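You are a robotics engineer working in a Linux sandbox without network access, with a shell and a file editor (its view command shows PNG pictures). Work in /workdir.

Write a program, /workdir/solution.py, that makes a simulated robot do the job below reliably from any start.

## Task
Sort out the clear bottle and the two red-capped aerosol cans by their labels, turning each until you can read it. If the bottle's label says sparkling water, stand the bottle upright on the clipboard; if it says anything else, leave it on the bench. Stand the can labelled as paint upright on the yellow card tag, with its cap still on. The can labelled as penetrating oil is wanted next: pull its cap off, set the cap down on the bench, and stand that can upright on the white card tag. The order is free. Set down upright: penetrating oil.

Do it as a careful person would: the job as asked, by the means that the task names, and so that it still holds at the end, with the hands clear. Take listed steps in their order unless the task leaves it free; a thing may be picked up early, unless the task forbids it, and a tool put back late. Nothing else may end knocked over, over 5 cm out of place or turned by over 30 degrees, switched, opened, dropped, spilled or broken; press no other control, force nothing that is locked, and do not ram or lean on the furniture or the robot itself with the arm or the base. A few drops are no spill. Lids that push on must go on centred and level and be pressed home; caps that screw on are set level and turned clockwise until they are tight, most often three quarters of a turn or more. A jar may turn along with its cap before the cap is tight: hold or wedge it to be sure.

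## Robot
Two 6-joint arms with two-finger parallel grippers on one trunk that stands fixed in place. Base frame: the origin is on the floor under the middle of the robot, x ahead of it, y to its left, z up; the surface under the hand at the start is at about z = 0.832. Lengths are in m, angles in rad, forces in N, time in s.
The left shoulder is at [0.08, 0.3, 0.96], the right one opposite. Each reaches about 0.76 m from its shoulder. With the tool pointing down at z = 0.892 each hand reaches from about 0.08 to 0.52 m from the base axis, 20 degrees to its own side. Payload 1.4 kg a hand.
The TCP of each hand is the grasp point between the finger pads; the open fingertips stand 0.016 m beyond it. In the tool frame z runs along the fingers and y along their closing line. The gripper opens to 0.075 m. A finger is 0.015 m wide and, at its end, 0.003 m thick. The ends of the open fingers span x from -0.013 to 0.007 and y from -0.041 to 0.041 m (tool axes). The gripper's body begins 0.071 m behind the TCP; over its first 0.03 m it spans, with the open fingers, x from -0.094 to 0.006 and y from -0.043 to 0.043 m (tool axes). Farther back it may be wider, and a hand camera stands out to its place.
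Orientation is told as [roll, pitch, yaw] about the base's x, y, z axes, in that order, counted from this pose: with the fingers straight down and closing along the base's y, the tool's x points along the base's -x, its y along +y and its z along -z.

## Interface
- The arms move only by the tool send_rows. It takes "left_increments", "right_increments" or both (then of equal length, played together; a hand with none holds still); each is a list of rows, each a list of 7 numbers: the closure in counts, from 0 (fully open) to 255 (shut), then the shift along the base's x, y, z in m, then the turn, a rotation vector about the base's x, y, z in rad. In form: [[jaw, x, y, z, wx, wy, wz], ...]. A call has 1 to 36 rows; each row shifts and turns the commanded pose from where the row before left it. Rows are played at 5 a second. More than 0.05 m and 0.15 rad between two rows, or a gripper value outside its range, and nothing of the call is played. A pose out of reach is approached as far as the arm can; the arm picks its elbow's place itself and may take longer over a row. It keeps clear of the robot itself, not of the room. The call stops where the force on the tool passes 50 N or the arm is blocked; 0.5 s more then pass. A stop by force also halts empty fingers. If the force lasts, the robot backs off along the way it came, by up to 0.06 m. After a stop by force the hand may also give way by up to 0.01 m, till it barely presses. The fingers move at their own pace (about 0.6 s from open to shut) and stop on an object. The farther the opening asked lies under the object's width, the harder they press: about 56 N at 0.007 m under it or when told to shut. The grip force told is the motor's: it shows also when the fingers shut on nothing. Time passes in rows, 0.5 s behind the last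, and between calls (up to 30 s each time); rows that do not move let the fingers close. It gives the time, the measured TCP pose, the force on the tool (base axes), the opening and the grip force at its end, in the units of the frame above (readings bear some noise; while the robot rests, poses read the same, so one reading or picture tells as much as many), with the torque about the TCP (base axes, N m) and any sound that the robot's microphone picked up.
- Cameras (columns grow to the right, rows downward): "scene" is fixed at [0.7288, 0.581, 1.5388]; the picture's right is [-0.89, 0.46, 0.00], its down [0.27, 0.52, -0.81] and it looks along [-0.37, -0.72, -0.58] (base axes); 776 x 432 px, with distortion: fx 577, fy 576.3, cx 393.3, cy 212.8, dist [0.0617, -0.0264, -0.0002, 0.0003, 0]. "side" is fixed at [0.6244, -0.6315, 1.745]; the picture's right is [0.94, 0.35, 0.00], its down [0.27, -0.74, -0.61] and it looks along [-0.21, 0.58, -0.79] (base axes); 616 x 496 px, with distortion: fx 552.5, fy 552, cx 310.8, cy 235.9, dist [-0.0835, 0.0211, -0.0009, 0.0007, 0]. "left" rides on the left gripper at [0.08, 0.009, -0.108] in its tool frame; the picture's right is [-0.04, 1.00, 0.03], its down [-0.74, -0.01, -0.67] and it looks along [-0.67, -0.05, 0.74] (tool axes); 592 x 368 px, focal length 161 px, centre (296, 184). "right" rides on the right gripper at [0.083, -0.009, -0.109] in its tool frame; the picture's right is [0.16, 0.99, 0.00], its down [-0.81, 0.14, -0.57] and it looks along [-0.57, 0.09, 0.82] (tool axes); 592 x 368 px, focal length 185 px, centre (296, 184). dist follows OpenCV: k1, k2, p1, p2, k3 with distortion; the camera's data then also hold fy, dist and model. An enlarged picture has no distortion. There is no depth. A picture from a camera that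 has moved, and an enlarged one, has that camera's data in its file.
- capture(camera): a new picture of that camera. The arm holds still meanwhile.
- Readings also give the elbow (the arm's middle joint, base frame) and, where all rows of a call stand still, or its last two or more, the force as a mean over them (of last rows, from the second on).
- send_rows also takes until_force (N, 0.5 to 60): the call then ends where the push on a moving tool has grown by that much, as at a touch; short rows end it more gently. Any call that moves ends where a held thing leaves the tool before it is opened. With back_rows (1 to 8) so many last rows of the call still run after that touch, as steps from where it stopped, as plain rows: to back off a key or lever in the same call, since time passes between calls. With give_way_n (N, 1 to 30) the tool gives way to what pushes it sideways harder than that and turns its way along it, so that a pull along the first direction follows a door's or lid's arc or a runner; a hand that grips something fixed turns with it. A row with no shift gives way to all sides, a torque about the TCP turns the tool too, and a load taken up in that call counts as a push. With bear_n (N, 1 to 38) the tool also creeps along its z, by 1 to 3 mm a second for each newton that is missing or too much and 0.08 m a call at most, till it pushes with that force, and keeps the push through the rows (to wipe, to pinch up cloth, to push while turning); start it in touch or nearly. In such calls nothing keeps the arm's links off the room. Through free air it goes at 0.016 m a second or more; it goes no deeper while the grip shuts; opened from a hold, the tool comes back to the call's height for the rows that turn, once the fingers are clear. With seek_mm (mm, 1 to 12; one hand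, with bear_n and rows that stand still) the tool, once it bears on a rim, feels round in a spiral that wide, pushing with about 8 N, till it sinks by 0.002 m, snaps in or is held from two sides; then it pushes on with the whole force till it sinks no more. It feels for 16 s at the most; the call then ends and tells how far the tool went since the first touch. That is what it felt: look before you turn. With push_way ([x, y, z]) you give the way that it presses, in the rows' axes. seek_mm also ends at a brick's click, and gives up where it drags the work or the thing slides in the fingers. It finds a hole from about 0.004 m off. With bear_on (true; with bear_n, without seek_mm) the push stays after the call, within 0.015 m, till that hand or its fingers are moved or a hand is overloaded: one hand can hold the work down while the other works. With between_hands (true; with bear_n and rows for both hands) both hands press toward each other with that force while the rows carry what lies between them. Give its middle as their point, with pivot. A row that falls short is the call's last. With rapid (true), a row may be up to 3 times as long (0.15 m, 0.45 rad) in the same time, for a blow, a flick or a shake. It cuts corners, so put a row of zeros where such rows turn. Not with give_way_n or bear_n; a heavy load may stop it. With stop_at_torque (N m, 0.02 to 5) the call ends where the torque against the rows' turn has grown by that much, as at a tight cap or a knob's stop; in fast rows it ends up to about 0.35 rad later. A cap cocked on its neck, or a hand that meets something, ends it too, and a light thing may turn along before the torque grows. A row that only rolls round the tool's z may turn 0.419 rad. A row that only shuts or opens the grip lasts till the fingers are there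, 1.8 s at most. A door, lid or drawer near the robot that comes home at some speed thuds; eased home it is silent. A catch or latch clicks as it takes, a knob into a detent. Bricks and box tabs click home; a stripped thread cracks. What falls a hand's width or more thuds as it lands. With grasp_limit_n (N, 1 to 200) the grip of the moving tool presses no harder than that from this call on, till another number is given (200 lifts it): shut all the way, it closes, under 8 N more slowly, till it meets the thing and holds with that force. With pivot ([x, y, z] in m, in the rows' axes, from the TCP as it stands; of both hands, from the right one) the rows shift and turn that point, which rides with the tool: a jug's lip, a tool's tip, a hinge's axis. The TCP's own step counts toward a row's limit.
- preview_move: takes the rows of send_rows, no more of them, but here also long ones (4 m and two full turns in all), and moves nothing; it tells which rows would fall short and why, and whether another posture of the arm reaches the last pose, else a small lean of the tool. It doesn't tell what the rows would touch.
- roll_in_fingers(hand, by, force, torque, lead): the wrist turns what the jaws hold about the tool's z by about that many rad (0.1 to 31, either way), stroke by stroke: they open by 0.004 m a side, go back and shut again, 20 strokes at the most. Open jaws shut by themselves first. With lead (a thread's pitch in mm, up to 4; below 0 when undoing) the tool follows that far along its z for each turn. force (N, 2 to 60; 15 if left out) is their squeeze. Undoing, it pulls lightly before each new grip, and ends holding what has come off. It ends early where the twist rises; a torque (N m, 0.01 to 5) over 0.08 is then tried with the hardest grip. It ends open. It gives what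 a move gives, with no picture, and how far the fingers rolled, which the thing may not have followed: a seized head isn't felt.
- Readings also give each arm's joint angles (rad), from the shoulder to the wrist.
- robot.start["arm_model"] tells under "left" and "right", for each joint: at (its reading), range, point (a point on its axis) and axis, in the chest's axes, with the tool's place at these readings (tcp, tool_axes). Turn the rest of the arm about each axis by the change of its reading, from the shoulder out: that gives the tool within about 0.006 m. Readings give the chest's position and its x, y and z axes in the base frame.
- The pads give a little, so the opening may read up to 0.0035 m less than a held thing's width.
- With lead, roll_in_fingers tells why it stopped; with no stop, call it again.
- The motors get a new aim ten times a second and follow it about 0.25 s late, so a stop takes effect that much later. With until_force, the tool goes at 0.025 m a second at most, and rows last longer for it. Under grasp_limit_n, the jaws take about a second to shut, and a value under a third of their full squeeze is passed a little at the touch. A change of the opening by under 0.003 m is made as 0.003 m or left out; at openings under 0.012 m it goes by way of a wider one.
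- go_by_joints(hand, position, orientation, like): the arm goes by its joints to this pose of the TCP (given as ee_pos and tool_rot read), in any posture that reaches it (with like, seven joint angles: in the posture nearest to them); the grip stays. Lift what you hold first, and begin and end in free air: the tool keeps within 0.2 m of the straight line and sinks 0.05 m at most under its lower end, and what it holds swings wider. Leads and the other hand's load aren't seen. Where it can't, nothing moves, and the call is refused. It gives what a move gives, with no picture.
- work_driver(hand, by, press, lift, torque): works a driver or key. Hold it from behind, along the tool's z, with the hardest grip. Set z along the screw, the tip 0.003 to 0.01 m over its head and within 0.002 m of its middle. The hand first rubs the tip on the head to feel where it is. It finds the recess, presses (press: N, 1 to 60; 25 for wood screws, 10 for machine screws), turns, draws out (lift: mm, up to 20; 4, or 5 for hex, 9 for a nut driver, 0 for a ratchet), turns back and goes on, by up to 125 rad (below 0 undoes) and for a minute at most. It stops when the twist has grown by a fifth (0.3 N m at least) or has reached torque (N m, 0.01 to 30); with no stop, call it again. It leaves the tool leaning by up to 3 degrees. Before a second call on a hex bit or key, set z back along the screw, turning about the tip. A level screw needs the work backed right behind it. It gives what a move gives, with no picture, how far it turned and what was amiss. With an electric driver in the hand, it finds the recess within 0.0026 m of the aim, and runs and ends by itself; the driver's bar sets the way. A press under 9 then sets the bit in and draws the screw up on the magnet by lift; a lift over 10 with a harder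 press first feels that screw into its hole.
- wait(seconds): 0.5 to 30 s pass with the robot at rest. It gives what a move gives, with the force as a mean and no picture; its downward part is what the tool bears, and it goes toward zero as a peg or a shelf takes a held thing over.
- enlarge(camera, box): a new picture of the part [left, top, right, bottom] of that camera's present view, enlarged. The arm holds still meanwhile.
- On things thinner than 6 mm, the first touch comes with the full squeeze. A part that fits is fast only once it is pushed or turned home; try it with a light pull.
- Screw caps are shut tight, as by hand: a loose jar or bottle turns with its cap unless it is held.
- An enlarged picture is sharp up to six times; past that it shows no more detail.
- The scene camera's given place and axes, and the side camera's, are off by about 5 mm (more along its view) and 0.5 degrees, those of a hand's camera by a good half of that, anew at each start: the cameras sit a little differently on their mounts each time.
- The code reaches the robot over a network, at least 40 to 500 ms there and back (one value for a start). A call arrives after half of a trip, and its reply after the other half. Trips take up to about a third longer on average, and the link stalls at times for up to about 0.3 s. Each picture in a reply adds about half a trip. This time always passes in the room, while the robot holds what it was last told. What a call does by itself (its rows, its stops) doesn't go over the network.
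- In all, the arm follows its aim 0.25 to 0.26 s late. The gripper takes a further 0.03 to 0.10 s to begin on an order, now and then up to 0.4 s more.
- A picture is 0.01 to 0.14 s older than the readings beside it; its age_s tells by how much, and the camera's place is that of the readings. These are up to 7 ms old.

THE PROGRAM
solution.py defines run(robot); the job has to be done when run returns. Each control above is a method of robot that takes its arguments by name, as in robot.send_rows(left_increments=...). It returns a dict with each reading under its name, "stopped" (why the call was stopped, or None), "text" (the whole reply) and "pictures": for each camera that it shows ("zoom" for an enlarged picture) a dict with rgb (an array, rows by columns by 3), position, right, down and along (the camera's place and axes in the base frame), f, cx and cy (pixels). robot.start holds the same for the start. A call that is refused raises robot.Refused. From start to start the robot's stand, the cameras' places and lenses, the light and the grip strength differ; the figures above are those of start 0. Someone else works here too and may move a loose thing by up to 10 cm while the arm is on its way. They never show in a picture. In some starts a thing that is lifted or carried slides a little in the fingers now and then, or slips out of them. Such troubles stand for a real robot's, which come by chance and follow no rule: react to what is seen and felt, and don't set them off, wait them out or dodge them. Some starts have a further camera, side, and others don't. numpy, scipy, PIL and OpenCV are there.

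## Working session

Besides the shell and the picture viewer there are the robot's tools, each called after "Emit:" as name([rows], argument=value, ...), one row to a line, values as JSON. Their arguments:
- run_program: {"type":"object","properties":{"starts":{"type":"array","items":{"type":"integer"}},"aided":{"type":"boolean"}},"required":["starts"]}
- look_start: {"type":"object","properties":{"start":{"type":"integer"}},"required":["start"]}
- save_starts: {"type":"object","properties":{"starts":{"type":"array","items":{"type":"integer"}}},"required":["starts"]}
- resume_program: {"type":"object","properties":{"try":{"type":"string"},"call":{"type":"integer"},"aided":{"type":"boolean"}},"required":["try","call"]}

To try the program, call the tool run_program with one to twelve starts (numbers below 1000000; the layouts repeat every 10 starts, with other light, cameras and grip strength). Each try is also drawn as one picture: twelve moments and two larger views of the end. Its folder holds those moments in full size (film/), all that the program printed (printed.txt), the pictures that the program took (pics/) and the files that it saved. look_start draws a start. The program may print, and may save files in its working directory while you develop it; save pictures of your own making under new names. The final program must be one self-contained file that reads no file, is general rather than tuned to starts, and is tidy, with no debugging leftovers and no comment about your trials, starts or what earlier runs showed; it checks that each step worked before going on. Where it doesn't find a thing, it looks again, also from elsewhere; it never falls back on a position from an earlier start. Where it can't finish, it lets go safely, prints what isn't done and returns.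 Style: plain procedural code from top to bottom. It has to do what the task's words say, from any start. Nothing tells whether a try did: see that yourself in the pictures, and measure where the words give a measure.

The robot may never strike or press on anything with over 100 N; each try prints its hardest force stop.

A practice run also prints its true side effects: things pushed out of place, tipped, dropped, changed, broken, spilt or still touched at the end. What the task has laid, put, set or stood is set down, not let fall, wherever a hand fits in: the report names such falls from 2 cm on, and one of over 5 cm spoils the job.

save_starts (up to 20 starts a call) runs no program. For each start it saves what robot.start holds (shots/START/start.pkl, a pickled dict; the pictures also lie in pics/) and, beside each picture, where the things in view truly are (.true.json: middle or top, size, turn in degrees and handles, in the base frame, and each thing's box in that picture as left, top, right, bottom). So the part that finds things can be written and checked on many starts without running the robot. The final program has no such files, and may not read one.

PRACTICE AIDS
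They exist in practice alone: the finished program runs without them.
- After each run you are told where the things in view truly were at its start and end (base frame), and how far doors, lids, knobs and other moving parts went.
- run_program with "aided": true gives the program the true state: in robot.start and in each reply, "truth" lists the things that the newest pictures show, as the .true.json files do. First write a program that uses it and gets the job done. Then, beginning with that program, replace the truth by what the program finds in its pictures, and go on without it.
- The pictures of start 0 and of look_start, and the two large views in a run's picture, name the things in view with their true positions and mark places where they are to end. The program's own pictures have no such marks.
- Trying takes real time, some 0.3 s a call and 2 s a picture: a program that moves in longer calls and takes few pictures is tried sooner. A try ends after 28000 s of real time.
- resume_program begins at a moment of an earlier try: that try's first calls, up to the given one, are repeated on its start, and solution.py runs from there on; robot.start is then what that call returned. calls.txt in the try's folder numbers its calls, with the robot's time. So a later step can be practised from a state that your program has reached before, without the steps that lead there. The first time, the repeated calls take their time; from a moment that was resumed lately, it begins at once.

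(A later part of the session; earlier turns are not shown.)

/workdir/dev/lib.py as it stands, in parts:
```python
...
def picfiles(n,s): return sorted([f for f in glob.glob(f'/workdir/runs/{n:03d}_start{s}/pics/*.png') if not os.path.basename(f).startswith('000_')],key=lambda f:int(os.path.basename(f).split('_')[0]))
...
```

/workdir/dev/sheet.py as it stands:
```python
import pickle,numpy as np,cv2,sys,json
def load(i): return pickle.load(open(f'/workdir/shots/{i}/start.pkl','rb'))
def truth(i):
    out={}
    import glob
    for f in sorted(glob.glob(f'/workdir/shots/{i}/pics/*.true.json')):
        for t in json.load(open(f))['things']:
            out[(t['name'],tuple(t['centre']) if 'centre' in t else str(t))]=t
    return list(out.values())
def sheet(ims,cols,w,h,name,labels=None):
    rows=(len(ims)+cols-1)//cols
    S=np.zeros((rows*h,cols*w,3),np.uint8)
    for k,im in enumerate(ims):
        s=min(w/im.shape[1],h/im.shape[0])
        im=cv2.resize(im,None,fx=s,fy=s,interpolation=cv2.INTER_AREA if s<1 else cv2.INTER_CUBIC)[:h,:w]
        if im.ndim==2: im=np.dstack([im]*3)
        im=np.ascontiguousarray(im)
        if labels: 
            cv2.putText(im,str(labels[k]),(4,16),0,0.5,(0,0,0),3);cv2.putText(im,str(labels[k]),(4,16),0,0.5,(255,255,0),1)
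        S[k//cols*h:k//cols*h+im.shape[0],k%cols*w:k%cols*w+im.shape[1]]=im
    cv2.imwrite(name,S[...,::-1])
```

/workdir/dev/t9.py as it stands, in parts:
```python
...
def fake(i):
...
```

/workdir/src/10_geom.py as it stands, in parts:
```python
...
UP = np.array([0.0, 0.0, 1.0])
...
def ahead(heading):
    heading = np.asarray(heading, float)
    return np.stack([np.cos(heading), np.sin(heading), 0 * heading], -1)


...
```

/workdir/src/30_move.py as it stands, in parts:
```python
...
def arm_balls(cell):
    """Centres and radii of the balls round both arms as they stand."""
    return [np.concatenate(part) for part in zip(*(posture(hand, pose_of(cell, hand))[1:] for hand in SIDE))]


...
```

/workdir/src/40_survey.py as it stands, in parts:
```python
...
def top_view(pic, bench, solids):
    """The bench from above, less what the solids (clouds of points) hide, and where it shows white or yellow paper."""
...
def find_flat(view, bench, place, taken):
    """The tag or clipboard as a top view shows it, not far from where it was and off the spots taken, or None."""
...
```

Emit:
run_program(starts=[1100,1211,1322,1433,1544,1655,1766,1877,1988,2099], aided=false)

```text
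start 1100: the program ran to its end; ended at 468 s after 319 calls; force stops 0; side effects: none; picture: runs/018_start1100/film.png
truly, at the start (base frame, m): water bottle middle [0.52, 0.176, 0.938], turned -7.0 degrees; clipboard middle [0.483, -0.344, 0.841], turned 66.0 degrees; spray can middle [0.524, 0.061, 0.921], turned -169.0 degrees; bundle tag middle [0.618, -0.116, 0.832], turned 84.0 degrees; penetrating oil can middle [0.451, -0.095, 0.912], turned 6.0 degrees; bundle tag middle [0.403, 0.038, 0.832], turned 84.0 degrees; thin straight rod middle [0.593, 0.346, 0.835], turned 5.0 degrees; thin straight rod inner bend middle [0.601, 0.249, 0.835], turned to 0.0 degrees (shut 0.0, open 50.0); thin straight rod outer bend middle [0.603, 0.225, 0.835], turned to 0.0 degrees (shut 0.0, open 50.0); lid middle [0.52, 0.176, 1.042], turned -7.0 degrees; lid middle [0.451, -0.095, 0.984], turned 6.0 degrees; vacuum flask middle [0.299, -0.529, 0.958], turned -131.0 degrees; rusty thin straight rod middle [0.654, 0.294, 0.835], turned -6.0 degrees; thin straight rod leg middle [0.611, 0.129, 0.835], turned to 0.0 degrees (shut 0.0, open 50.0); lid middle [0.524, 0.061, 1.004], turned -169.0 degrees; thin straight rod middle [0.702, 0.288, 0.835], turned -8.0 degrees
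truly, at the end (base frame, m): water bottle middle [0.494, -0.345, 0.942], turned -14.0 degrees; clipboard middle [0.483, -0.344, 0.841], turned 66.0 degrees; spray can middle [0.626, -0.129, 0.922], turned 121.0 degrees; bundle tag middle [0.618, -0.116, 0.832], turned 84.0 degrees; penetrating oil can middle [0.401, 0.036, 0.913], turned 5.0 degrees; bundle tag middle [0.404, 0.038, 0.832], turned 84.0 degrees; flask cup middle [0.299, -0.529, 1.064], turned -131.0 degrees; lid middle [0.494, -0.345, 1.046], turned -14.0 degrees; vacuum flask middle [0.299, -0.529, 0.958], turned -131.0 degrees; lid middle [0.44, -0.097, 0.854], turned -70.0 degrees; lid middle [0.626, -0.129, 1.005], turned 121.0 degrees
truly, parts that move: thin straight rod inner bend turns from 0 (shut) to 50 (open) degrees: 0 at the start, 0 to 0 on the way, 0 at the end; thin straight rod outer bend turns from 0 (shut) to 50 (open) degrees: 0 at the start, 0 to 0 on the way, 0 at the end; thin straight rod leg turns from 0 (shut) to 50 (open) degrees: 0 at the start, 0 to 0 on the way, 0 at the end; rusty thin straight rod leg turns from 0 (shut) to 50 (open) degrees: -0 at the start, -0 to -0 on the way, -0 at the end; thin straight rod leg turns from 0 (shut) to 50 (open) degrees: 0 at the start, 0 to 0 on the way, 0 at the end; thin straight rod leg turns from 0 (shut) to 50 (open) degrees: 0 at the start, 0 to 0 on the way, 0 at the end; rusty thin straight rod outer bend turns from 0 (shut) to 50 (open) degrees: -0 at the start, -0 to -0 on the way, -0 at the end; rusty thin straight rod middle bend turns from 0 (shut) to 50 (open) degrees: -0 at the start, -0 to -0 on the way, -0 at the end

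start 1211: the program ran to its end; ended at 613 s after 449 calls; force stops 0; side effects: none; picture: runs/018_start1211/film.png
truly, at the start (base frame, m): water bottle middle [0.426, -0.074, 0.943], turned -16.0 degrees; clipboard middle [0.477, -0.328, 0.846], turned 96.0 degrees; spray can middle [0.49, 0.081, 0.926], turned 170.0 degrees; bundle tag middle [0.603, -0.07, 0.837], turned 90.0 degrees; penetrating oil can middle [0.487, 0.26, 0.918], turned -11.0 degrees; bundle tag middle [0.373, 0.061, 0.837], turned 90.0 degrees; lid middle [0.487, 0.26, 0.99], turned -11.0 degrees; thin straight rod middle [0.562, 0.333, 0.84], turned -2.0 degrees; lid middle [0.426, -0.074, 1.047], turned -16.0 degrees; rusty thin straight rod middle [0.597, 0.341, 0.84], turned 0.0 degrees; lid middle [0.49, 0.081, 1.01], turned 170.0 degrees; thin straight rod leg middle [0.554, 0.115, 0.84], turned to 0.0 degrees (shut 0.0, open 50.0); rusty thin straight rod leg middle [0.596, 0.123, 0.84], turned to -0.0 degrees (shut 0.0, open 50.0); thin straight rod middle [0.652, 0.346, 0.84], turned 6.0 degrees; tape measure middle [0.546, 0.564, 0.871], turned 19.0 degrees; thin straight rod leg middle [0.676, 0.129, 0.84], turned to 0.0 degrees (shut 0.0, open 50.0)
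truly, at the end (base frame, m): water bottle middle [0.493, -0.321, 0.947], turned -114.0 degrees; clipboard middle [0.478, -0.328, 0.846], turned 95.0 degrees; spray can middle [0.604, -0.077, 0.927], turned -149.0 degrees; bundle tag middle [0.603, -0.07, 0.837], turned 90.0 degrees; penetrating oil can middle [0.376, 0.058, 0.919], turned -52.0 degrees; bundle tag middle [0.374, 0.061, 0.837], turned 90.0 degrees; lid middle [0.493, -0.321, 1.051], turned -114.0 degrees; lid middle [0.474, 0.273, 0.86], turned 5.0 degrees; lid middle [0.604, -0.077, 1.011], turned -149.0 degrees; thin straight rod inner bend middle [0.559, 0.236, 0.84], turned to 0.0 degrees (shut 0.0, open 50.0); thin straight rod middle [0.562, 0.333, 0.84], turned -2.0 degrees
truly, parts that move: thin straight rod leg turns from 0 (shut) to 50 (open) degrees: 0 at the start, 0 to 0 on the way, 0 at the end; rusty thin straight rod leg turns from 0 (shut) to 50 (open) degrees: -0 at the start, -0 to -0 on the way, -0 at the end; thin straight rod leg turns from 0 (shut) to 50 (open) degrees: 0 at the start, 0 to 0 on the way, 0 at the end; thin straight rod leg turns from 0 (shut) to 50 (open) degrees: 0 at the start, 0 to 0 on the way, 0 at the end; thin straight rod inner bend turns from 0 (shut) to 50 (open) degrees: 0 at the start, 0 to 0 on the way, 0 at the end; thin straight rod middle bend turns from 0 (shut) to 50 (open) degrees: 0 at the start, 0 to 0 on the way, 0 at the end; thin straight rod outer bend turns from 0 (shut) to 50 (open) degrees: 0 at the start, 0 to 0 on the way, 0 at the end; rusty thin straight rod inner bend turns from 0 (shut) to 50 (open) degrees: -0 at the start, -0 to -0 on the way, -0 at the end
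Trouble: stopped in row 3 (right hand): the held thing left the tool; the commanded pose is now the measured one

start 1322: the program ran to its end; ended at 397 s after 374 calls; force stops 0; side effects: none; picture: runs/018_start1322/film.png
truly, at the start (base frame, m): water bottle middle [0.475, -0.022, 0.948], turned 20.0 degrees; clipboard middle [0.526, -0.255, 0.85], turned 80.0 degrees; spray can middle [0.548, 0.194, 0.931], turned 175.0 degrees; bundle tag middle [0.653, 0.013, 0.842], turned 92.0 degrees; penetrating oil can middle [0.505, 0.336, 0.922], turned 1.0 degrees; bundle tag middle [0.418, 0.134, 0.842], turned 92.0 degrees; lid middle [0.505, 0.336, 0.994], turned 1.0 degrees; lid middle [0.548, 0.194, 1.014], turned 175.0 degrees; thin straight rod leg middle [0.603, 0.21, 0.844], turned to 0.0 degrees (shut 0.0, open 50.0); thin straight rod middle [0.594, 0.428, 0.844], turned 2.0 degrees; lid middle [0.475, -0.022, 1.051], turned 20.0 degrees; rusty thin straight rod leg middle [0.638, 0.206, 0.844], turned to -0.0 degrees (shut 0.0, open 50.0); rusty thin straight rod middle [0.629, 0.423, 0.844], turned 2.0 degrees; thin straight rod middle [0.665, 0.419, 0.844], turned 2.0 degrees; thin straight rod leg middle [0.673, 0.201, 0.844], turned to 0.0 degrees (shut 0.0, open 50.0)
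truly, at the end (base frame, m): water bottle middle [0.532, -0.251, 0.952], turned 24.0 degrees; clipboard middle [0.526, -0.255, 0.85], turned 80.0 degrees; spray can middle [0.651, 0.014, 0.932], turned -146.0 degrees; bundle tag middle [0.653, 0.013, 0.842], turned 92.0 degrees; penetrating oil can middle [0.408, 0.139, 0.923], turned -39.0 degrees; bundle tag middle [0.418, 0.134, 0.842], turned 92.0 degrees; lid middle [0.532, -0.251, 1.055], turned 24.0 degrees; lid middle [0.5, 0.337, 0.864], turned 30.0 degrees
truly, parts that move: thin straight rod leg turns from 0 (shut) to 50 (open) degrees: 0 at the start, 0 to 0 on the way, 0 at the end; rusty thin straight rod leg turns from 0 (shut) to 50 (open) degrees: -0 at the start, -0 to -0 on the way, -0 at the end; thin straight rod leg turns from 0 (shut) to 50 (open) degrees: 0 at the start, 0 to 0 on the way, 0 at the end; thin straight rod leg turns from 0 (shut) to 50 (open) degrees: 0 at the start, 0 to 0 on the way, 0 at the end; thin straight rod outer bend turns from 0 (shut) to 50 (open) degrees: 0 at the start, 0 to 0 on the way, 0 at the end; thin straight rod middle bend turns from 0 (shut) to 50 (open) degrees: 0 at the start, 0 to 0 on the way, 0 at the end; thin straight rod inner bend turns from 0 (shut) to 50 (open) degrees: 0 at the start, 0 to 0 on the way, 0 at the end; rusty thin straight rod outer bend turns from 0 (shut) to 50 (open) degrees: -0 at the start, -0 to -0 on the way, -0 at the end

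start 1433: the program ran to its end; ended at 1281 s after 1161 calls; force stops 0; side effects: lubricant can tipped; lubricant can on the floor; lubricant can/cap on the floor; lubricant can was dropped, not set down; picture: runs/018_start1433/film.png
truly, at the start (base frame, m): water bottle middle [0.487, -0.087, 0.933], turned 14.0 degrees; clipboard middle [0.557, -0.308, 0.837], turned 86.0 degrees; spray can middle [0.575, 0.108, 0.916], turned -160.0 degrees; bundle tag middle [0.677, -0.039, 0.827], turned 92.0 degrees; penetrating oil can middle [0.517, 0.249, 0.908], turned -7.0 degrees; bundle tag middle [0.442, 0.081, 0.827], turned 92.0 degrees; lid middle [0.517, 0.249, 0.98], turned -7.0 degrees; thin straight rod middle bend middle [0.568, 0.268, 0.83], turned to 0.0 degrees (shut 0.0, open 50.0); thin straight rod inner bend middle [0.571, 0.279, 0.83], turned to 0.0 degrees (shut 0.0, open 50.0); lid middle [0.487, -0.087, 1.037], turned 14.0 degrees; thin straight rod leg middle [0.545, 0.161, 0.83], turned to 0.0 degrees (shut 0.0, open 50.0); thin straight rod middle [0.592, 0.374, 0.83], turned -12.0 degrees; vacuum flask middle [0.565, -0.557, 0.953], turned 1.0 degrees; lid middle [0.575, 0.108, 1.0], turned -160.0 degrees; flask cup middle [0.565, -0.557, 1.059], turned 1.0 degrees; rusty thin straight rod inner bend middle [0.656, 0.275, 0.83], turned to -0.0 degrees (shut 0.0, open 50.0)
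truly, at the end (base frame, m): water bottle middle [0.558, -0.307, 0.938], turned 21.0 degrees; clipboard middle [0.557, -0.308, 0.837], turned 86.0 degrees; spray can middle [0.674, -0.042, 0.917], turned -159.0 degrees; bundle tag middle [0.677, -0.039, 0.827], turned 92.0 degrees; bundle tag middle [0.442, 0.081, 0.827], turned 93.0 degrees; lid middle [0.558, -0.307, 1.041], turned 21.0 degrees; thin straight rod leg middle [0.545, 0.161, 0.83], turned to 0.0 degrees (shut 0.0, open 50.0); thin straight rod middle bend middle [0.568, 0.268, 0.83], turned to 0.0 degrees (shut 0.0, open 50.0); flask cup middle [0.565, -0.557, 1.059], turned 1.0 degrees; thin straight rod inner bend middle [0.571, 0.279, 0.83], turned to 0.0 degrees (shut 0.0, open 50.0)
truly, parts that move: thin straight rod middle bend turns from 0 (shut) to 50 (open) degrees: 0 at the start, 0 to 0 on the way, 0 at the end; thin straight rod inner bend turns from 0 (shut) to 50 (open) degrees: 0 at the start, 0 to 0 on the way, 0 at the end; thin straight rod leg turns from 0 (shut) to 50 (open) degrees: 0 at the start, 0 to 0 on the way, 0 at the end; rusty thin straight rod inner bend turns from 0 (shut) to 50 (open) degrees: -0 at the start, -0 to -0 on the way, -0 at the end; thin straight rod outer bend turns from 0 (shut) to 50 (open) degrees: 0 at the start, 0 to 0 on the way, 0 at the end; rusty thin straight rod outer bend turns from 0 (shut) to 50 (open) degrees: -0 at the start, -0 to -0 on the way, -0 at the end; rusty thin straight rod middle bend turns from 0 (shut) to 50 (open) degrees: -0 at the start, -0 to -0 on the way, -0 at the end; rusty thin straight rod leg turns from 0 (shut) to 50 (open) degrees: -0 at the start, -0 to -0 on the way, -0 at the end
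Trouble: the other can isn't seen standing
Trouble: the other can isn't seen standing
Trouble: the other can isn't seen standing
Trouble: the other can isn't seen standing
Trouble: the other can isn't seen standing
Trouble: the other can isn't seen standing
Trouble: the oil can isn't seen standing
Trouble: the oil can isn't seen standing
Trouble: the oil can isn't seen standing
Trouble: the oil can isn't seen standing
Trouble: the oil can isn't seen standing
Trouble: the oil can isn't seen standing
Not done: the oil can's cap isn't off.
Trouble: the other can isn't seen standing
Trouble: the other can isn't seen standing
Trouble: the other can isn't seen standing
Trouble: the other can isn't seen standing
Trouble: the other can isn't seen standing
Trouble: the other can isn't seen standing
Not done: not every container is seen standing in its place.
Not done: the penetrating oil isn't on the white tag

start 1544: the program ran to its end; ended at 509 s after 367 calls; force stops 0; side effects: none; picture: runs/018_start1544/film.png
truly, at the start (base frame, m): water bottle middle [0.52, 0.322, 0.934], turned 9.0 degrees; clipboard middle [0.544, -0.244, 0.836], turned 77.0 degrees; spray can middle [0.525, 0.16, 0.917], turned 172.0 degrees; bundle tag middle [0.662, -0.002, 0.828], turned 94.0 degrees; penetrating oil can middle [0.5, -0.053, 0.908], turned -2.0 degrees; bundle tag middle [0.424, 0.114, 0.828], turned 94.0 degrees; lid middle [0.52, 0.322, 1.037], turned 9.0 degrees; lid middle [0.5, -0.053, 0.98], turned -2.0 degrees; lid middle [0.525, 0.16, 1.0], turned 172.0 degrees; thin straight rod leg middle [0.585, 0.254, 0.83], turned to 0.0 degrees (shut 0.0, open 50.0); thin straight rod middle [0.554, 0.47, 0.83], turned 8.0 degrees; rusty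 thin straight rod middle [0.593, 0.437, 0.83], turned 6.0 degrees; rusty thin straight rod leg middle [0.615, 0.22, 0.83], turned to -0.0 degrees (shut 0.0, open 50.0); thin straight rod middle [0.69, 0.407, 0.83], turned 0.0 degrees; thin straight rod leg middle [0.692, 0.189, 0.83], turned to -0.0 degrees (shut 0.0, open 50.0)
truly, at the end (base frame, m): water bottle middle [0.55, -0.248, 0.938], turned 29.0 degrees; clipboard middle [0.544, -0.244, 0.836], turned 77.0 degrees; spray can middle [0.661, -0.009, 0.918], turned 168.0 degrees; bundle tag middle [0.662, -0.002, 0.828], turned 94.0 degrees; penetrating oil can middle [0.42, 0.117, 0.909], turned -2.0 degrees; bundle tag middle [0.425, 0.114, 0.828], turned 93.0 degrees; lid middle [0.55, -0.248, 1.041], turned 29.0 degrees; lid middle [0.507, 0.323, 0.85], turned 59.0 degrees
truly, parts that move: thin straight rod leg turns from 0 (shut) to 50 (open) degrees: 0 at the start, 0 to 0 on the way, 0 at the end; rusty thin straight rod leg turns from 0 (shut) to 50 (open) degrees: -0 at the start, -0 to -0 on the way, -0 at the end; thin straight rod leg turns from 0 (shut) to 50 (open) degrees: -0 at the start, -0 to -0 on the way, -0 at the end; thin straight rod leg turns from 0 (shut) to 50 (open) degrees: 0 at the start, 0 to 0 on the way, 0 at the end; thin straight rod outer bend turns from 0 (shut) to 50 (open) degrees: 0 at the start, 0 to 0 on the way, 0 at the end; rusty thin straight rod outer bend turns from 0 (shut) to 50 (open) degrees: -0 at the start, -0 to -0 on the way, -0 at the end; thin straight rod middle bend turns from 0 (shut) to 50 (open) degrees: -0 at the start, -0 to -0 on the way, -0 at the end; rusty thin straight rod middle bend turns from 0 (shut) to 50 (open) degrees: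 -0 at the start, -0 to -0 on the way, -0 at the end

start 1655: the program ran to its end; ended at 366 s after 319 calls; force stops 0; side effects: none; picture: runs/018_start1655/film.png
truly, at the start (base frame, m): water bottle middle [0.444, -0.048, 0.938], turned -5.0 degrees; clipboard middle [0.482, -0.255, 0.84], turned 87.0 degrees; spray can middle [0.497, 0.143, 0.921], turned -166.0 degrees; bundle tag middle [0.605, 0.004, 0.832], turned 93.0 degrees; penetrating oil can middle [0.468, 0.295, 0.912], turned -12.0 degrees; bundle tag middle [0.369, 0.123, 0.832], turned 93.0 degrees; lid middle [0.468, 0.295, 0.984], turned -12.0 degrees; thin straight rod inner bend middle [0.532, 0.309, 0.835], turned to -0.0 degrees (shut 0.0, open 50.0); thin straight rod middle bend middle [0.534, 0.297, 0.835], turned to -0.0 degrees (shut 0.0, open 50.0); thin straight rod outer bend middle [0.535, 0.286, 0.835], turned to -0.0 degrees (shut 0.0, open 50.0); thin straight rod middle [0.519, 0.405, 0.835], turned 8.0 degrees; vacuum flask middle [0.436, 0.514, 0.958], turned 96.0 degrees; rusty thin straight rod inner bend middle [0.57, 0.306, 0.835], turned to -0.0 degrees (shut 0.0, open 50.0); rusty thin straight rod middle bend middle [0.571, 0.294, 0.835], turned to -0.0 degrees (shut 0.0, open 50.0); thin straight rod leg middle [0.549, 0.189, 0.835], turned to 0.0 degrees (shut 0.0, open 50.0); rusty thin straight rod outer bend middle [0.573, 0.282, 0.835], turned to -0.0 degrees (shut 0.0, open 50.0)
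truly, at the end (base frame, m): water bottle middle [0.491, -0.266, 0.942], turned -9.0 degrees; clipboard middle [0.482, -0.255, 0.84], turned 87.0 degrees; spray can middle [0.608, -0.002, 0.922], turned -166.0 degrees; bundle tag middle [0.605, 0.004, 0.832], turned 93.0 degrees; penetrating oil can middle [0.365, 0.124, 0.913], turned -36.0 degrees; bundle tag middle [0.37, 0.124, 0.832], turned 93.0 degrees; lid middle [0.491, -0.266, 1.045], turned -9.0 degrees; flask cup middle [0.436, 0.514, 1.064], turned 96.0 degrees; lid middle [0.456, 0.295, 0.854], turned 6.0 degrees; vacuum flask middle [0.436, 0.514, 0.958], turned 96.0 degrees; thin straight rod inner bend middle [0.532, 0.309, 0.835], turned to -0.0 degrees (shut 0.0, open 50.0); thin straight rod middle bend middle [0.534, 0.297, 0.835], turned to -0.0 degrees (shut 0.0, open 50.0); thin straight rod outer bend middle [0.535, 0.286, 0.835], turned to -0.0 degrees (shut 0.0, open 50.0); thin straight rod middle [0.519, 0.405, 0.835], turned 8.0 degrees; thin straight rod leg middle [0.549, 0.189, 0.835], turned to 0.0 degrees (shut 0.0, open 50.0); rusty thin straight rod inner bend middle [0.57, 0.306, 0.835], turned to -0.0 degrees (shut 0.0, open 50.0)
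truly, parts that move: thin straight rod inner bend turns from 0 (shut) to 50 (open) degrees: -0 at the start, -0 to -0 on the way, -0 at the end; thin straight rod middle bend turns from 0 (shut) to 50 (open) degrees: -0 at the start, -0 to -0 on the way, -0 at the end; thin straight rod outer bend turns from 0 (shut) to 50 (open) degrees: -0 at the start, -0 to -0 on the way, -0 at the end; rusty thin straight rod inner bend turns from 0 (shut) to 50 (open) degrees: -0 at the start, -0 to -0 on the way, -0 at the end; rusty thin straight rod middle bend turns from 0 (shut) to 50 (open) degrees: -0 at the start, -0 to -0 on the way, -0 at the end; thin straight rod leg turns from 0 (shut) to 50 (open) degrees: 0 at the start, 0 to 0 on the way, 0 at the end; rusty thin straight rod outer bend turns from 0 (shut) to 50 (open) degrees: -0 at the start, -0 to -0 on the way, -0 at the end; rusty thin straight rod leg turns from 0 (shut) to 50 (open) degrees: -0 at the start, -0 to -0 on the way, -0 at the end

start 1766: the program ran to its end; ended at 425 s after 384 calls; force stops 0; side effects: none; picture: runs/018_start1766/film.png
truly, at the start (base frame, m): water bottle middle [0.484, 0.292, 0.948], turned 20.0 degrees; clipboard middle [0.549, -0.243, 0.851], turned 105.0 degrees; spray can middle [0.514, 0.17, 0.931], turned -180.0 degrees; bundle tag middle [0.654, 0.017, 0.842], turned 96.0 degrees; penetrating oil can middle [0.481, -0.037, 0.922], turned -8.0 degrees; bundle tag middle [0.412, 0.123, 0.842], turned 96.0 degrees; lid middle [0.484, 0.292, 1.052], turned 20.0 degrees; lid middle [0.514, 0.17, 1.014], turned -180.0 degrees; thin straight rod middle [0.57, 0.428, 0.845], turned 6.0 degrees; vacuum flask middle [0.317, 0.591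, 0.968], turned -6.0 degrees; lid middle [0.481, -0.037, 0.994], turned -8.0 degrees; thin straight rod leg middle [0.592, 0.211, 0.845], turned to 0.0 degrees (shut 0.0, open 50.0); rusty thin straight rod middle [0.605, 0.425, 0.845], turned 6.0 degrees; rusty thin straight rod leg middle [0.627, 0.209, 0.845], turned to -0.0 degrees (shut 0.0, open 50.0); flask cup middle [0.317, 0.591, 1.074], turned -6.0 degrees; thin straight rod middle [0.641, 0.423, 0.845], turned 6.0 degrees
truly, at the end (base frame, m): water bottle middle [0.561, -0.238, 0.952], turned 1.0 degrees; clipboard middle [0.549, -0.243, 0.851], turned 105.0 degrees; spray can middle [0.652, 0.018, 0.932], turned 122.0 degrees; bundle tag middle [0.654, 0.017, 0.842], turned 96.0 degrees; penetrating oil can middle [0.411, 0.126, 0.923], turned -8.0 degrees; bundle tag middle [0.412, 0.124, 0.842], turned 96.0 degrees; lid middle [0.561, -0.238, 1.056], turned 1.0 degrees; flask cup middle [0.317, 0.591, 1.074], turned -6.0 degrees; lid middle [0.475, 0.292, 0.864], turned 46.0 degrees; vacuum flask middle [0.317, 0.591, 0.968], turned -6.0 degrees; thin straight rod leg middle [0.592, 0.211, 0.845], turned to 0.0 degrees (shut 0.0, open 50.0)
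truly, parts that move: thin straight rod leg turns from 0 (shut) to 50 (open) degrees: 0 at the start, 0 to 0 on the way, 0 at the end; rusty thin straight rod leg turns from 0 (shut) to 50 (open) degrees: -0 at the start, -0 to -0 on the way, -0 at the end; thin straight rod outer bend turns from 0 (shut) to 50 (open) degrees: 0 at the start, 0 to 0 on the way, 0 at the end; thin straight rod middle bend turns from 0 (shut) to 50 (open) degrees: 0 at the start, 0 to 0 on the way, 0 at the end; thin straight rod inner bend turns from 0 (shut) to 50 (open) degrees: 0 at the start, 0 to 0 on the way, 0 at the end; thin straight rod leg turns from 0 (shut) to 50 (open) degrees: 0 at the start, 0 to 0 on the way, 0 at the end; thin straight rod leg turns from 0 (shut) to 50 (open) degrees: 0 at the start, 0 to 0 on the way, 0 at the end; rusty thin straight rod outer bend turns from 0 (shut) to 50 (open) degrees: -0 at the start, -0 to -0 on the way, -0 at the end

start 1877: the program ran to its end; ended at 446 s after 347 calls; force stops 0; side effects: none; picture: runs/018_start1877/film.png
truly, at the start (base frame, m): water bottle middle [0.451, -0.083, 0.945], turned 8.0 degrees; clipboard middle [0.471, -0.329, 0.848], turned 80.0 degrees; spray can middle [0.502, 0.062, 0.928], turned -175.0 degrees; bundle tag middle [0.609, -0.08, 0.839], turned 87.0 degrees; penetrating oil can middle [0.513, 0.243, 0.919], turned 10.0 degrees; bundle tag middle [0.385, 0.061, 0.839], turned 87.0 degrees; lid middle [0.513, 0.243, 0.991], turned 10.0 degrees; lid middle [0.451, -0.083, 1.048], turned 8.0 degrees; thin straight rod middle [0.586, 0.339, 0.841], turned -3.0 degrees; thin straight rod inner bend middle [0.581, 0.242, 0.841], turned to 0.0 degrees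 (shut 0.0, open 50.0); rusty thin straight rod middle [0.62, 0.332, 0.841], turned -3.0 degrees; thin straight rod leg middle [0.575, 0.121, 0.841], turned to 0.0 degrees (shut 0.0, open 50.0); lid middle [0.502, 0.062, 1.011], turned -175.0 degrees; rusty thin straight rod leg middle [0.61, 0.114, 0.841], turned to -0.0 degrees (shut 0.0, open 50.0); thin straight rod outer bend middle [0.652, 0.2, 0.841], turned to 0.0 degrees (shut 0.0, open 50.0); thin straight rod middle [0.676, 0.319, 0.841], turned -11.0 degrees
truly, at the end (base frame, m): water bottle middle [0.47, -0.329, 0.949], turned 7.0 degrees; clipboard middle [0.471, -0.329, 0.848], turned 80.0 degrees; spray can middle [0.612, -0.088, 0.929], turned -175.0 degrees; bundle tag middle [0.609, -0.08, 0.839], turned 87.0 degrees; penetrating oil can middle [0.383, 0.059, 0.92], turned -17.0 degrees; bundle tag middle [0.385, 0.061, 0.839], turned 88.0 degrees; lid middle [0.47, -0.329, 1.053], turned 7.0 degrees; lid middle [0.506, 0.243, 0.861], turned 38.0 degrees; lid middle [0.612, -0.088, 1.012], turned -175.0 degrees; thin straight rod inner bend middle [0.581, 0.242, 0.841], turned to 0.0 degrees (shut 0.0, open 50.0); thin straight rod middle bend middle [0.581, 0.23, 0.841], turned to 0.0 degrees (shut 0.0, open 50.0); thin straight rod outer bend middle [0.58, 0.218, 0.841], turned to 0.0 degrees (shut 0.0, open 50.0); thin straight rod middle [0.586, 0.339, 0.841], turned -3.0 degrees
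truly, parts that move: thin straight rod inner bend turns from 0 (shut) to 50 (open) degrees: 0 at the start, 0 to 0 on the way, 0 at the end; thin straight rod leg turns from 0 (shut) to 50 (open) degrees: 0 at the start, 0 to 0 on the way, 0 at the end; rusty thin straight rod leg turns from 0 (shut) to 50 (open) degrees: -0 at the start, -0 to -0 on the way, -0 at the end; thin straight rod outer bend turns from 0 (shut) to 50 (open) degrees: 0 at the start, 0 to 0 on the way, 0 at the end; thin straight rod middle bend turns from 0 (shut) to 50 (open) degrees: 0 at the start, 0 to 0 on the way, 0 at the end; thin straight rod leg turns from 0 (shut) to 50 (open) degrees: 0 at the start, 0 to 0 on the way, 0 at the end; thin straight rod leg turns from 0 (shut) to 50 (open) degrees: 0 at the start, 0 to 0 on the way, 0 at the end; rusty thin straight rod outer bend turns from 0 (shut) to 50 (open) degrees: -0 at the start, -0 to -0 on the way, -0 at the end

start 1988: the program ran to its end; ended at 305 s after 277 calls; force stops 0; side effects: none; picture: runs/018_start1988/film.png
truly, at the start (base frame, m): water bottle middle [0.533, 0.205, 0.934], turned 22.0 degrees; clipboard middle [0.57, -0.204, 0.836], turned 100.0 degrees; spray can middle [0.505, 0.017, 0.917], turned -174.0 degrees; bundle tag middle [0.671, 0.075, 0.828], turned 95.0 degrees; penetrating oil can middle [0.507, 0.365, 0.908], turned 25.0 degrees; bundle tag middle [0.43, 0.183, 0.828], turned 95.0 degrees; lid middle [0.507, 0.365, 0.98], turned 25.0 degrees; lid middle [0.533, 0.205, 1.038], turned 22.0 degrees; thin straight rod inner bend middle [0.585, 0.379, 0.831], turned to -0.0 degrees (shut 0.0, open 50.0); thin straight rod middle bend middle [0.588, 0.367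, 0.831], turned to 0.0 degrees (shut 0.0, open 50.0); thin straight rod outer bend middle [0.591, 0.356, 0.831], turned to 0.0 degrees (shut 0.0, open 50.0); thin straight rod middle [0.559, 0.472, 0.831], turned 15.0 degrees; thin straight rod leg middle [0.617, 0.262, 0.831], turned to 0.0 degrees (shut 0.0, open 50.0); rusty thin straight rod outer bend middle [0.637, 0.363, 0.831], turned to -0.0 degrees (shut 0.0, open 50.0); rusty thin straight rod middle bend middle [0.636, 0.375, 0.831], turned to -0.0 degrees (shut 0.0, open 50.0); rusty thin straight rod inner bend middle [0.635, 0.387, 0.831], turned to -0.0 degrees (shut 0.0, open 50.0)
truly, at the end (base frame, m): water bottle middle [0.578, -0.208, 0.938], turned 2.0 degrees; clipboard middle [0.57, -0.204, 0.836], turned 100.0 degrees; spray can middle [0.67, 0.07, 0.918], turned 177.0 degrees; bundle tag middle [0.671, 0.074, 0.828], turned 94.0 degrees; penetrating oil can middle [0.435, 0.181, 0.909], turned -44.0 degrees; bundle tag middle [0.43, 0.183, 0.828], turned 95.0 degrees; lid middle [0.578, -0.208, 1.041], turned 2.0 degrees; lid middle [0.498, 0.364, 0.85], turned 31.0 degrees
truly, parts that move: thin straight rod inner bend turns from 0 (shut) to 50 (open) degrees: -0 at the start, -0 to -0 on the way, -0 at the end; thin straight rod middle bend turns from 0 (shut) to 50 (open) degrees: 0 at the start, 0 to 0 on the way, 0 at the end; thin straight rod outer bend turns from 0 (shut) to 50 (open) degrees: 0 at the start, 0 to 0 on the way, 0 at the end; thin straight rod leg turns from 0 (shut) to 50 (open) degrees: 0 at the start, 0 to 0 on the way, 0 at the end; rusty thin straight rod outer bend turns from 0 (shut) to 50 (open) degrees: -0 at the start, -0 to -0 on the way, -0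 at the end; rusty thin straight rod middle bend turns from 0 (shut) to 50 (open) degrees: -0 at the start, -0 to -0 on the way, -0 at the end; rusty thin straight rod inner bend turns from 0 (shut) to 50 (open) degrees: -0 at the start, -0 to -0 on the way, -0 at the end; thin straight rod leg turns from 0 (shut) to 50 (open) degrees: 0 at the start, 0 to 0 on the way, 0 at the end

start 2099: the program ran to its end; ended at 448 s after 323 calls; force stops 0; side effects: none; picture: runs/018_start2099/film.png
truly, at the start (base frame, m): water bottle middle [0.474, -0.048, 0.93], turned 0.0 degrees; clipboard middle [0.551, -0.245, 0.832], turned 115.0 degrees; spray can middle [0.536, 0.16, 0.913], turned -167.0 degrees; bundle tag middle [0.653, 0.001, 0.824], turned 97.0 degrees; penetrating oil can middle [0.479, 0.281, 0.904], turned 18.0 degrees; bundle tag middle [0.41, 0.104, 0.824], turned 97.0 degrees; lid middle [0.479, 0.281, 0.977], turned 18.0 degrees; vacuum flask middle [0.444, 0.46, 0.95], turned 179.0 degrees; thin straight rod middle [0.55, 0.394, 0.827], turned 11.0 degrees; flask cup middle [0.444, 0.46, 1.056], turned 179.0 degrees; lid middle [0.536, 0.16, 0.997], turned -167.0 degrees; lid middle [0.474, -0.048, 1.034], turned 0.0 degrees; thin straight rod leg middle [0.592, 0.18, 0.827], turned to 0.0 degrees (shut 0.0, open 50.0); rusty thin straight rod middle [0.598, 0.409, 0.827], turned 7.0 degrees; rusty thin straight rod leg middle [0.623, 0.192, 0.827], turned to -0.0 degrees (shut 0.0, open 50.0); thin straight rod middle [0.659, 0.42, 0.827], turned 5.0 degrees
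truly, at the end (base frame, m): water bottle middle [0.56, -0.246, 0.934], turned -30.0 degrees; clipboard middle [0.551, -0.245, 0.832], turned 115.0 degrees; spray can middle [0.657, 0.003, 0.914], turned -166.0 degrees; bundle tag middle [0.654, 0.002, 0.824], turned 96.0 degrees; penetrating oil can middle [0.413, 0.102, 0.905], turned -21.0 degrees; bundle tag middle [0.412, 0.104, 0.824], turned 96.0 degrees; flask cup middle [0.444, 0.46, 1.056], turned 179.0 degrees; lid middle [0.56, -0.246, 1.038], turned -30.0 degrees; vacuum flask middle [0.444, 0.46, 0.95], turned 179.0 degrees; lid middle [0.467, 0.278, 0.846], turned 38.0 degrees; thin straight rod inner bend middle [0.569, 0.299, 0.827], turned to 0.0 degrees (shut 0.0, open 50.0); thin straight rod middle bend middle [0.571, 0.287, 0.827], turned to 0.0 degrees (shut 0.0, open 50.0); thin straight rod outer bend middle [0.573, 0.275, 0.827], turned to 0.0 degrees (shut 0.0, open 50.0); thin straight rod middle [0.55, 0.394, 0.827], turned 11.0 degrees
truly, parts that move: thin straight rod leg turns from 0 (shut) to 50 (open) degrees: 0 at the start, 0 to 0 on the way, 0 at the end; rusty thin straight rod leg turns from 0 (shut) to 50 (open) degrees: -0 at the start, -0 to -0 on the way, -0 at the end; thin straight rod inner bend turns from 0 (shut) to 50 (open) degrees: 0 at the start, 0 to 0 on the way, 0 at the end; thin straight rod middle bend turns from 0 (shut) to 50 (open) degrees: 0 at the start, 0 to 0 on the way, 0 at the end; thin straight rod outer bend turns from 0 (shut) to 50 (open) degrees: 0 at the start, 0 to 0 on the way, 0 at the end; thin straight rod leg turns from 0 (shut) to 50 (open) degrees: 0 at the start, 0 to 0 on the way, 0 at the end; thin straight rod leg turns from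 0 (shut) to 50 (open) degrees: 0 at the start, 0 to 0 on the way, 0 at the end; rusty thin straight rod outer bend turns from 0 (shut) to 50 (open) degrees: -0 at the start, -0 to -0 on the way, -0 at the end
```

```bash
cd /workdir; head -c 400 runs/018_start1433/calls.txt; echo; ls runs/018_start1433/pics | grep png | sed -n '95,175p' | sed 's/.png//' | tr '\n' ' '; ls runs/018_*/pics/000_side.png | wc -l
```

```text
1 2.5 s send_rows
2 4.2 s send_rows
3 4.5 s capture
4 7.5 s send_rows
5 9.6 s send_rows
6 10.0 s capture
7 10.7 s capture
8 11.2 s enlarge
9 11.9 s enlarge
10 12.6 s enlarge
11 13.2 s enlarge
12 13.8 s enlarge
13 14.9 s capture
14 15.4 s enlarge
15 16.1 s enlarge
16 16.8 s enlarge
17 17.4 s enlarge
18 18.7 s capture
19 19.2 s enlarge
20 19.9 s enlarge
21 20.7 s enlarge
22 21.4 s enlarge
23 22.5 s 
1024_zoom 1025_left 1026_zoom 1027_zoom 1028_zoom 1029_zoom 1030_right 1031_zoom 1032_zoom 1033_zoom 1034_zoom 1036_left 1037_zoom 1038_zoom 1039_zoom 103_zoom 1040_zoom 1043_right 1044_zoom 1045_zoom 1046_zoom 1047_zoom 1050_left 1051_zoom 1052_zoom 1053_zoom 1054_zoom 1057_right 1058_zoom 1059_zoom 1060_zoom 1061_zoom 1063_scene 1064_zoom 1065_zoom 1066_zoom 1067_zoom 1068_side 1069_zoom 106_right 1070_zoom 1071_zoom 1072_zoom 1073_left 1074_zoom 1075_zoom 1076_zoom 1077_zoom 1078_right 1079_zoom 1080_zoom 1081_zoom 1082_zoom 1084_left 1085_zoom 1086_zoom 1087_zoom 1088_zoom 1091_right 1092_zoom 1093_zoom 1094_zoom 1095_zoom 1098_left 1099_zoom 1100_zoom 1101_zoom 1102_zoom 1105_right 1106_zoom 1107_zoom 1108_zoom 1109_zoom 1111_scene 1112_zoom 1113_zoom 1114_zoom 1115_zoom 1116_side 1117_zoom 1118_zoom 10
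```

```bash
cd /workdir; sed -n '140,215p' runs/018_start1433/calls.txt | awk '{printf "%s:%s ",$1,substr($4,1,1)}'; echo; ls runs/018_start1433/pics | grep -E '^(1[3-9].|20.|21.)_(left|right|scene|side).png' | sed 's/.png//' | tr '\n' ' '
```

```text
140:s 141:e 142:s 143:e 144:s 145:s 146:c 147:s 148:s 149:s 150:s 151:s 152:s 153:s 154:s 155:c 156:s 157:c 158:s 159:c 160:s 161:c 162:s 163:c 164:e 165:e 166:s 167:s 168:s 169:s 170:s 171:s 172:s 173:s 174:c 175:e 176:e 177:e 178:e 179:c 180:e 181:e 182:e 183:e 184:s 185:c 186:e 187:e 188:e 189:e 190:s 191:c 192:e 193:e 194:e 195:e 196:e 197:s 198:e 199:s 200:e 201:s 202:s 203:c 204:s 205:s 206:s 207:s 208:s 209:s 210:s 211:c 212:s 213:c 214:s 215:c 
130_right 143_scene 150_scene 156_scene 169_right 179_right 181_right 183_right 185_right 187_right 200_scene 205_side 211_scene 217_scene 
```

```bash
cd /workdir; sed -n '215,245p' runs/018_start1433/calls.txt | awk '{printf "%s:%s:%s ",$1,$2,substr($4,1,1)}'; echo; ls runs/018_start1433/pics | grep -E '^2[1-7]._[a-z]*.png' | sed 's/.png//' | tr '\n' ' '; cd dev; python3 - <<'E'
from lib import *
F=[f for f in picfiles(18,1433) if 222<=int(os.path.basename(f).split('_')[0])<=262]
F=F[:15]
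sheet([cv2.imread(f)[...,::-1] for f in F],5,330,205,'../view/a.png',[os.path.basename(f)[:-4] for f in F])
E
```

```text
215:288.5:c 216:290.6:s 217:290.9:c 218:292.6:s 219:292.9:c 220:294.7:s 221:295.1:c 222:295.6:e 223:296.1:e 224:297.8:s 225:299.9:s 226:301.1:s 227:302.5:s 228:304.1:s 229:306.8:s 230:309.2:s 231:311.6:s 232:311.9:c 233:312.5:e 234:313.1:e 235:313.8:e 236:314.4:e 237:315.7:c 238:316.3:e 239:316.9:e 240:317.6:e 241:318.3:e 242:323.9:s 243:324.2:c 244:324.8:e 245:325.5:e 
211_scene 212_zoom 213_zoom 214_zoom 215_zoom 217_scene 218_zoom 219_zoom 220_zoom 221_zoom 222_zoom 224_zoom 226_zoom 229_left 238_left 240_left 242_left 245_left 247_left 249_left 250_zoom 251_zoom 261_scene 262_zoom 263_zoom 264_zoom 265_zoom 266_side 267_zoom 268_zoom 269_zoom 270_zoom 272_scene 273_zoom 274_zoom 275_zoom 276_zoom 278_scene 279_zoom 
```

View /workdir/view/a.png

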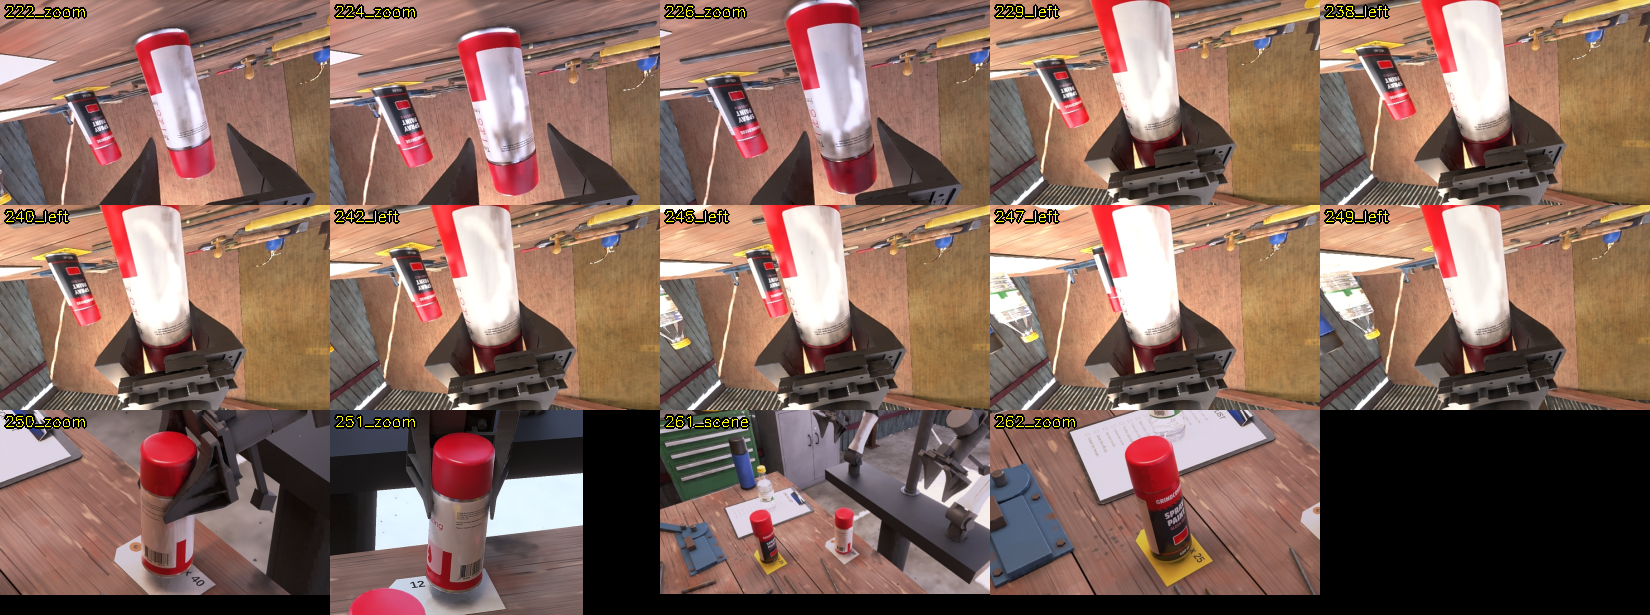

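```bash
cd /workdir; sed -n '242,300p' runs/018_start1433/calls.txt | awk '{printf "%s%s ",$1,substr($4,1,1)}'; echo; cd dev; python3 - <<'E'
from lib import *
N=lambda f:int(os.path.basename(f).split('_')[0])
A=[f for f in picfiles(18,1433) if 263<=N(f)<=335];print([os.path.basename(f)[:-4] for f in A if 'zoom' not in f])
F=[f for f in A if N(f) in(263,268,278) or 283<=N(f)<=290 or (N(f)>290 and 'zoom' not in f)][:15]
sheet([cv2.imread(f)[...,::-1] for f in F],5,330,205,'../view/a.png',[os.path.basename(f)[:-4] for f in F])
E
```

```text
242s 243c 244e 245e 246e 247e 248s 249c 250e 251e 252e 253e 254e 255s 256e 257s 258e 259s 260s 261c 262s 263s 264s 265s 266s 267s 268s 269s 270c 271s 272c 273s 274c 275s 276c 277s 278c 279e 280e 281s 282s 283s 284s 285s 286s 287s 288s 289s 290s 291s 292s 293s 294s 295s 296c 297e 298e 299e 300e 
['266_side', '272_scene', '278_scene', '290_right', '300_right', '302_right', '304_right', '306_right', '308_right', '328_scene', '333_side']
```

View /workdir/view/a.png

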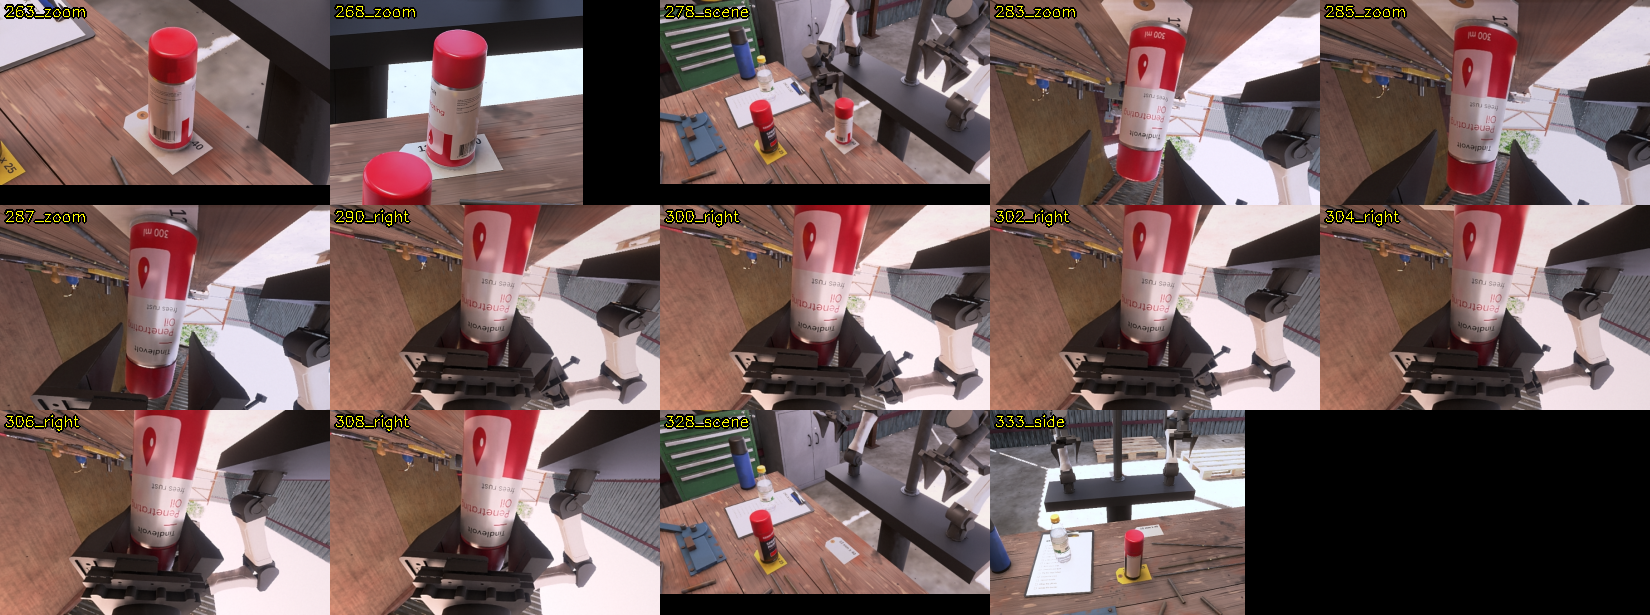

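```bash
cd /workdir/dev; cat > re1.py <<'E'
from t9 import *
def lp(name):
    j=json.load(open(f'../runs/018_start1433/pics/{name}.json'));j=j.get('camera',j) if isinstance(j.get('camera'),dict) else j
    return dict({k:np.array(v) if isinstance(v,list) else v for k,v in j.items()},rgb=cv2.imread(f'../runs/018_start1433/pics/{name}.png')[...,::-1].copy())
cell=fake(3);b=load(3)['right_ee_pos'][2]-.053;cell['bench']=b
for t,p in zip(cell['things'],cell['places']):t['at']=np.r_[p['at'][:2],b]
ims=[]
for name,first in(('261_scene','000_scene'),('266_side','000_side')):
    pic=dict(lp(first),rgb=cv2.imread(f'../runs/018_start1433/pics/{name}.png')[...,::-1].copy())
    solids=[np.vstack([t['at']+(t['shape']['radius']+.004)*ahead(np.arange(0,6.3,.3))+z*UP for z in(0,t['shape']['height'])]) for t in cell['things']]
    cube=2*np.indices((2,2,2)).reshape(3,8).T-1;solids+=[c+r*cube for c,r in zip(*arm_balls(cell))]
    v=top_view(pic,b,solids);print(name,find_flat(v,b,dict(cell['places'][2],colour='white'),[cell['places'][0]['at']]))
    ims+=[np.uint8(v['rgb']*(.4+.6*v['valid'][...,None]))[100:,180:420],np.uint8(v['white']*255)[100:,180:420]]
sheet(ims,4,330,330,'../view/a.png')
E
python3 re1.py
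```

```text
261_scene None
flat w [0.3 0.1] score 0.83 edges 0.63 least 16.3 shown 0.64
266_side {'at': array([0.3, 0.1, 0.8]), 'turn': np.float64(2.9739333570471884), 'score': np.float64(1.4616036768890492), 'clear': np.True_}
```

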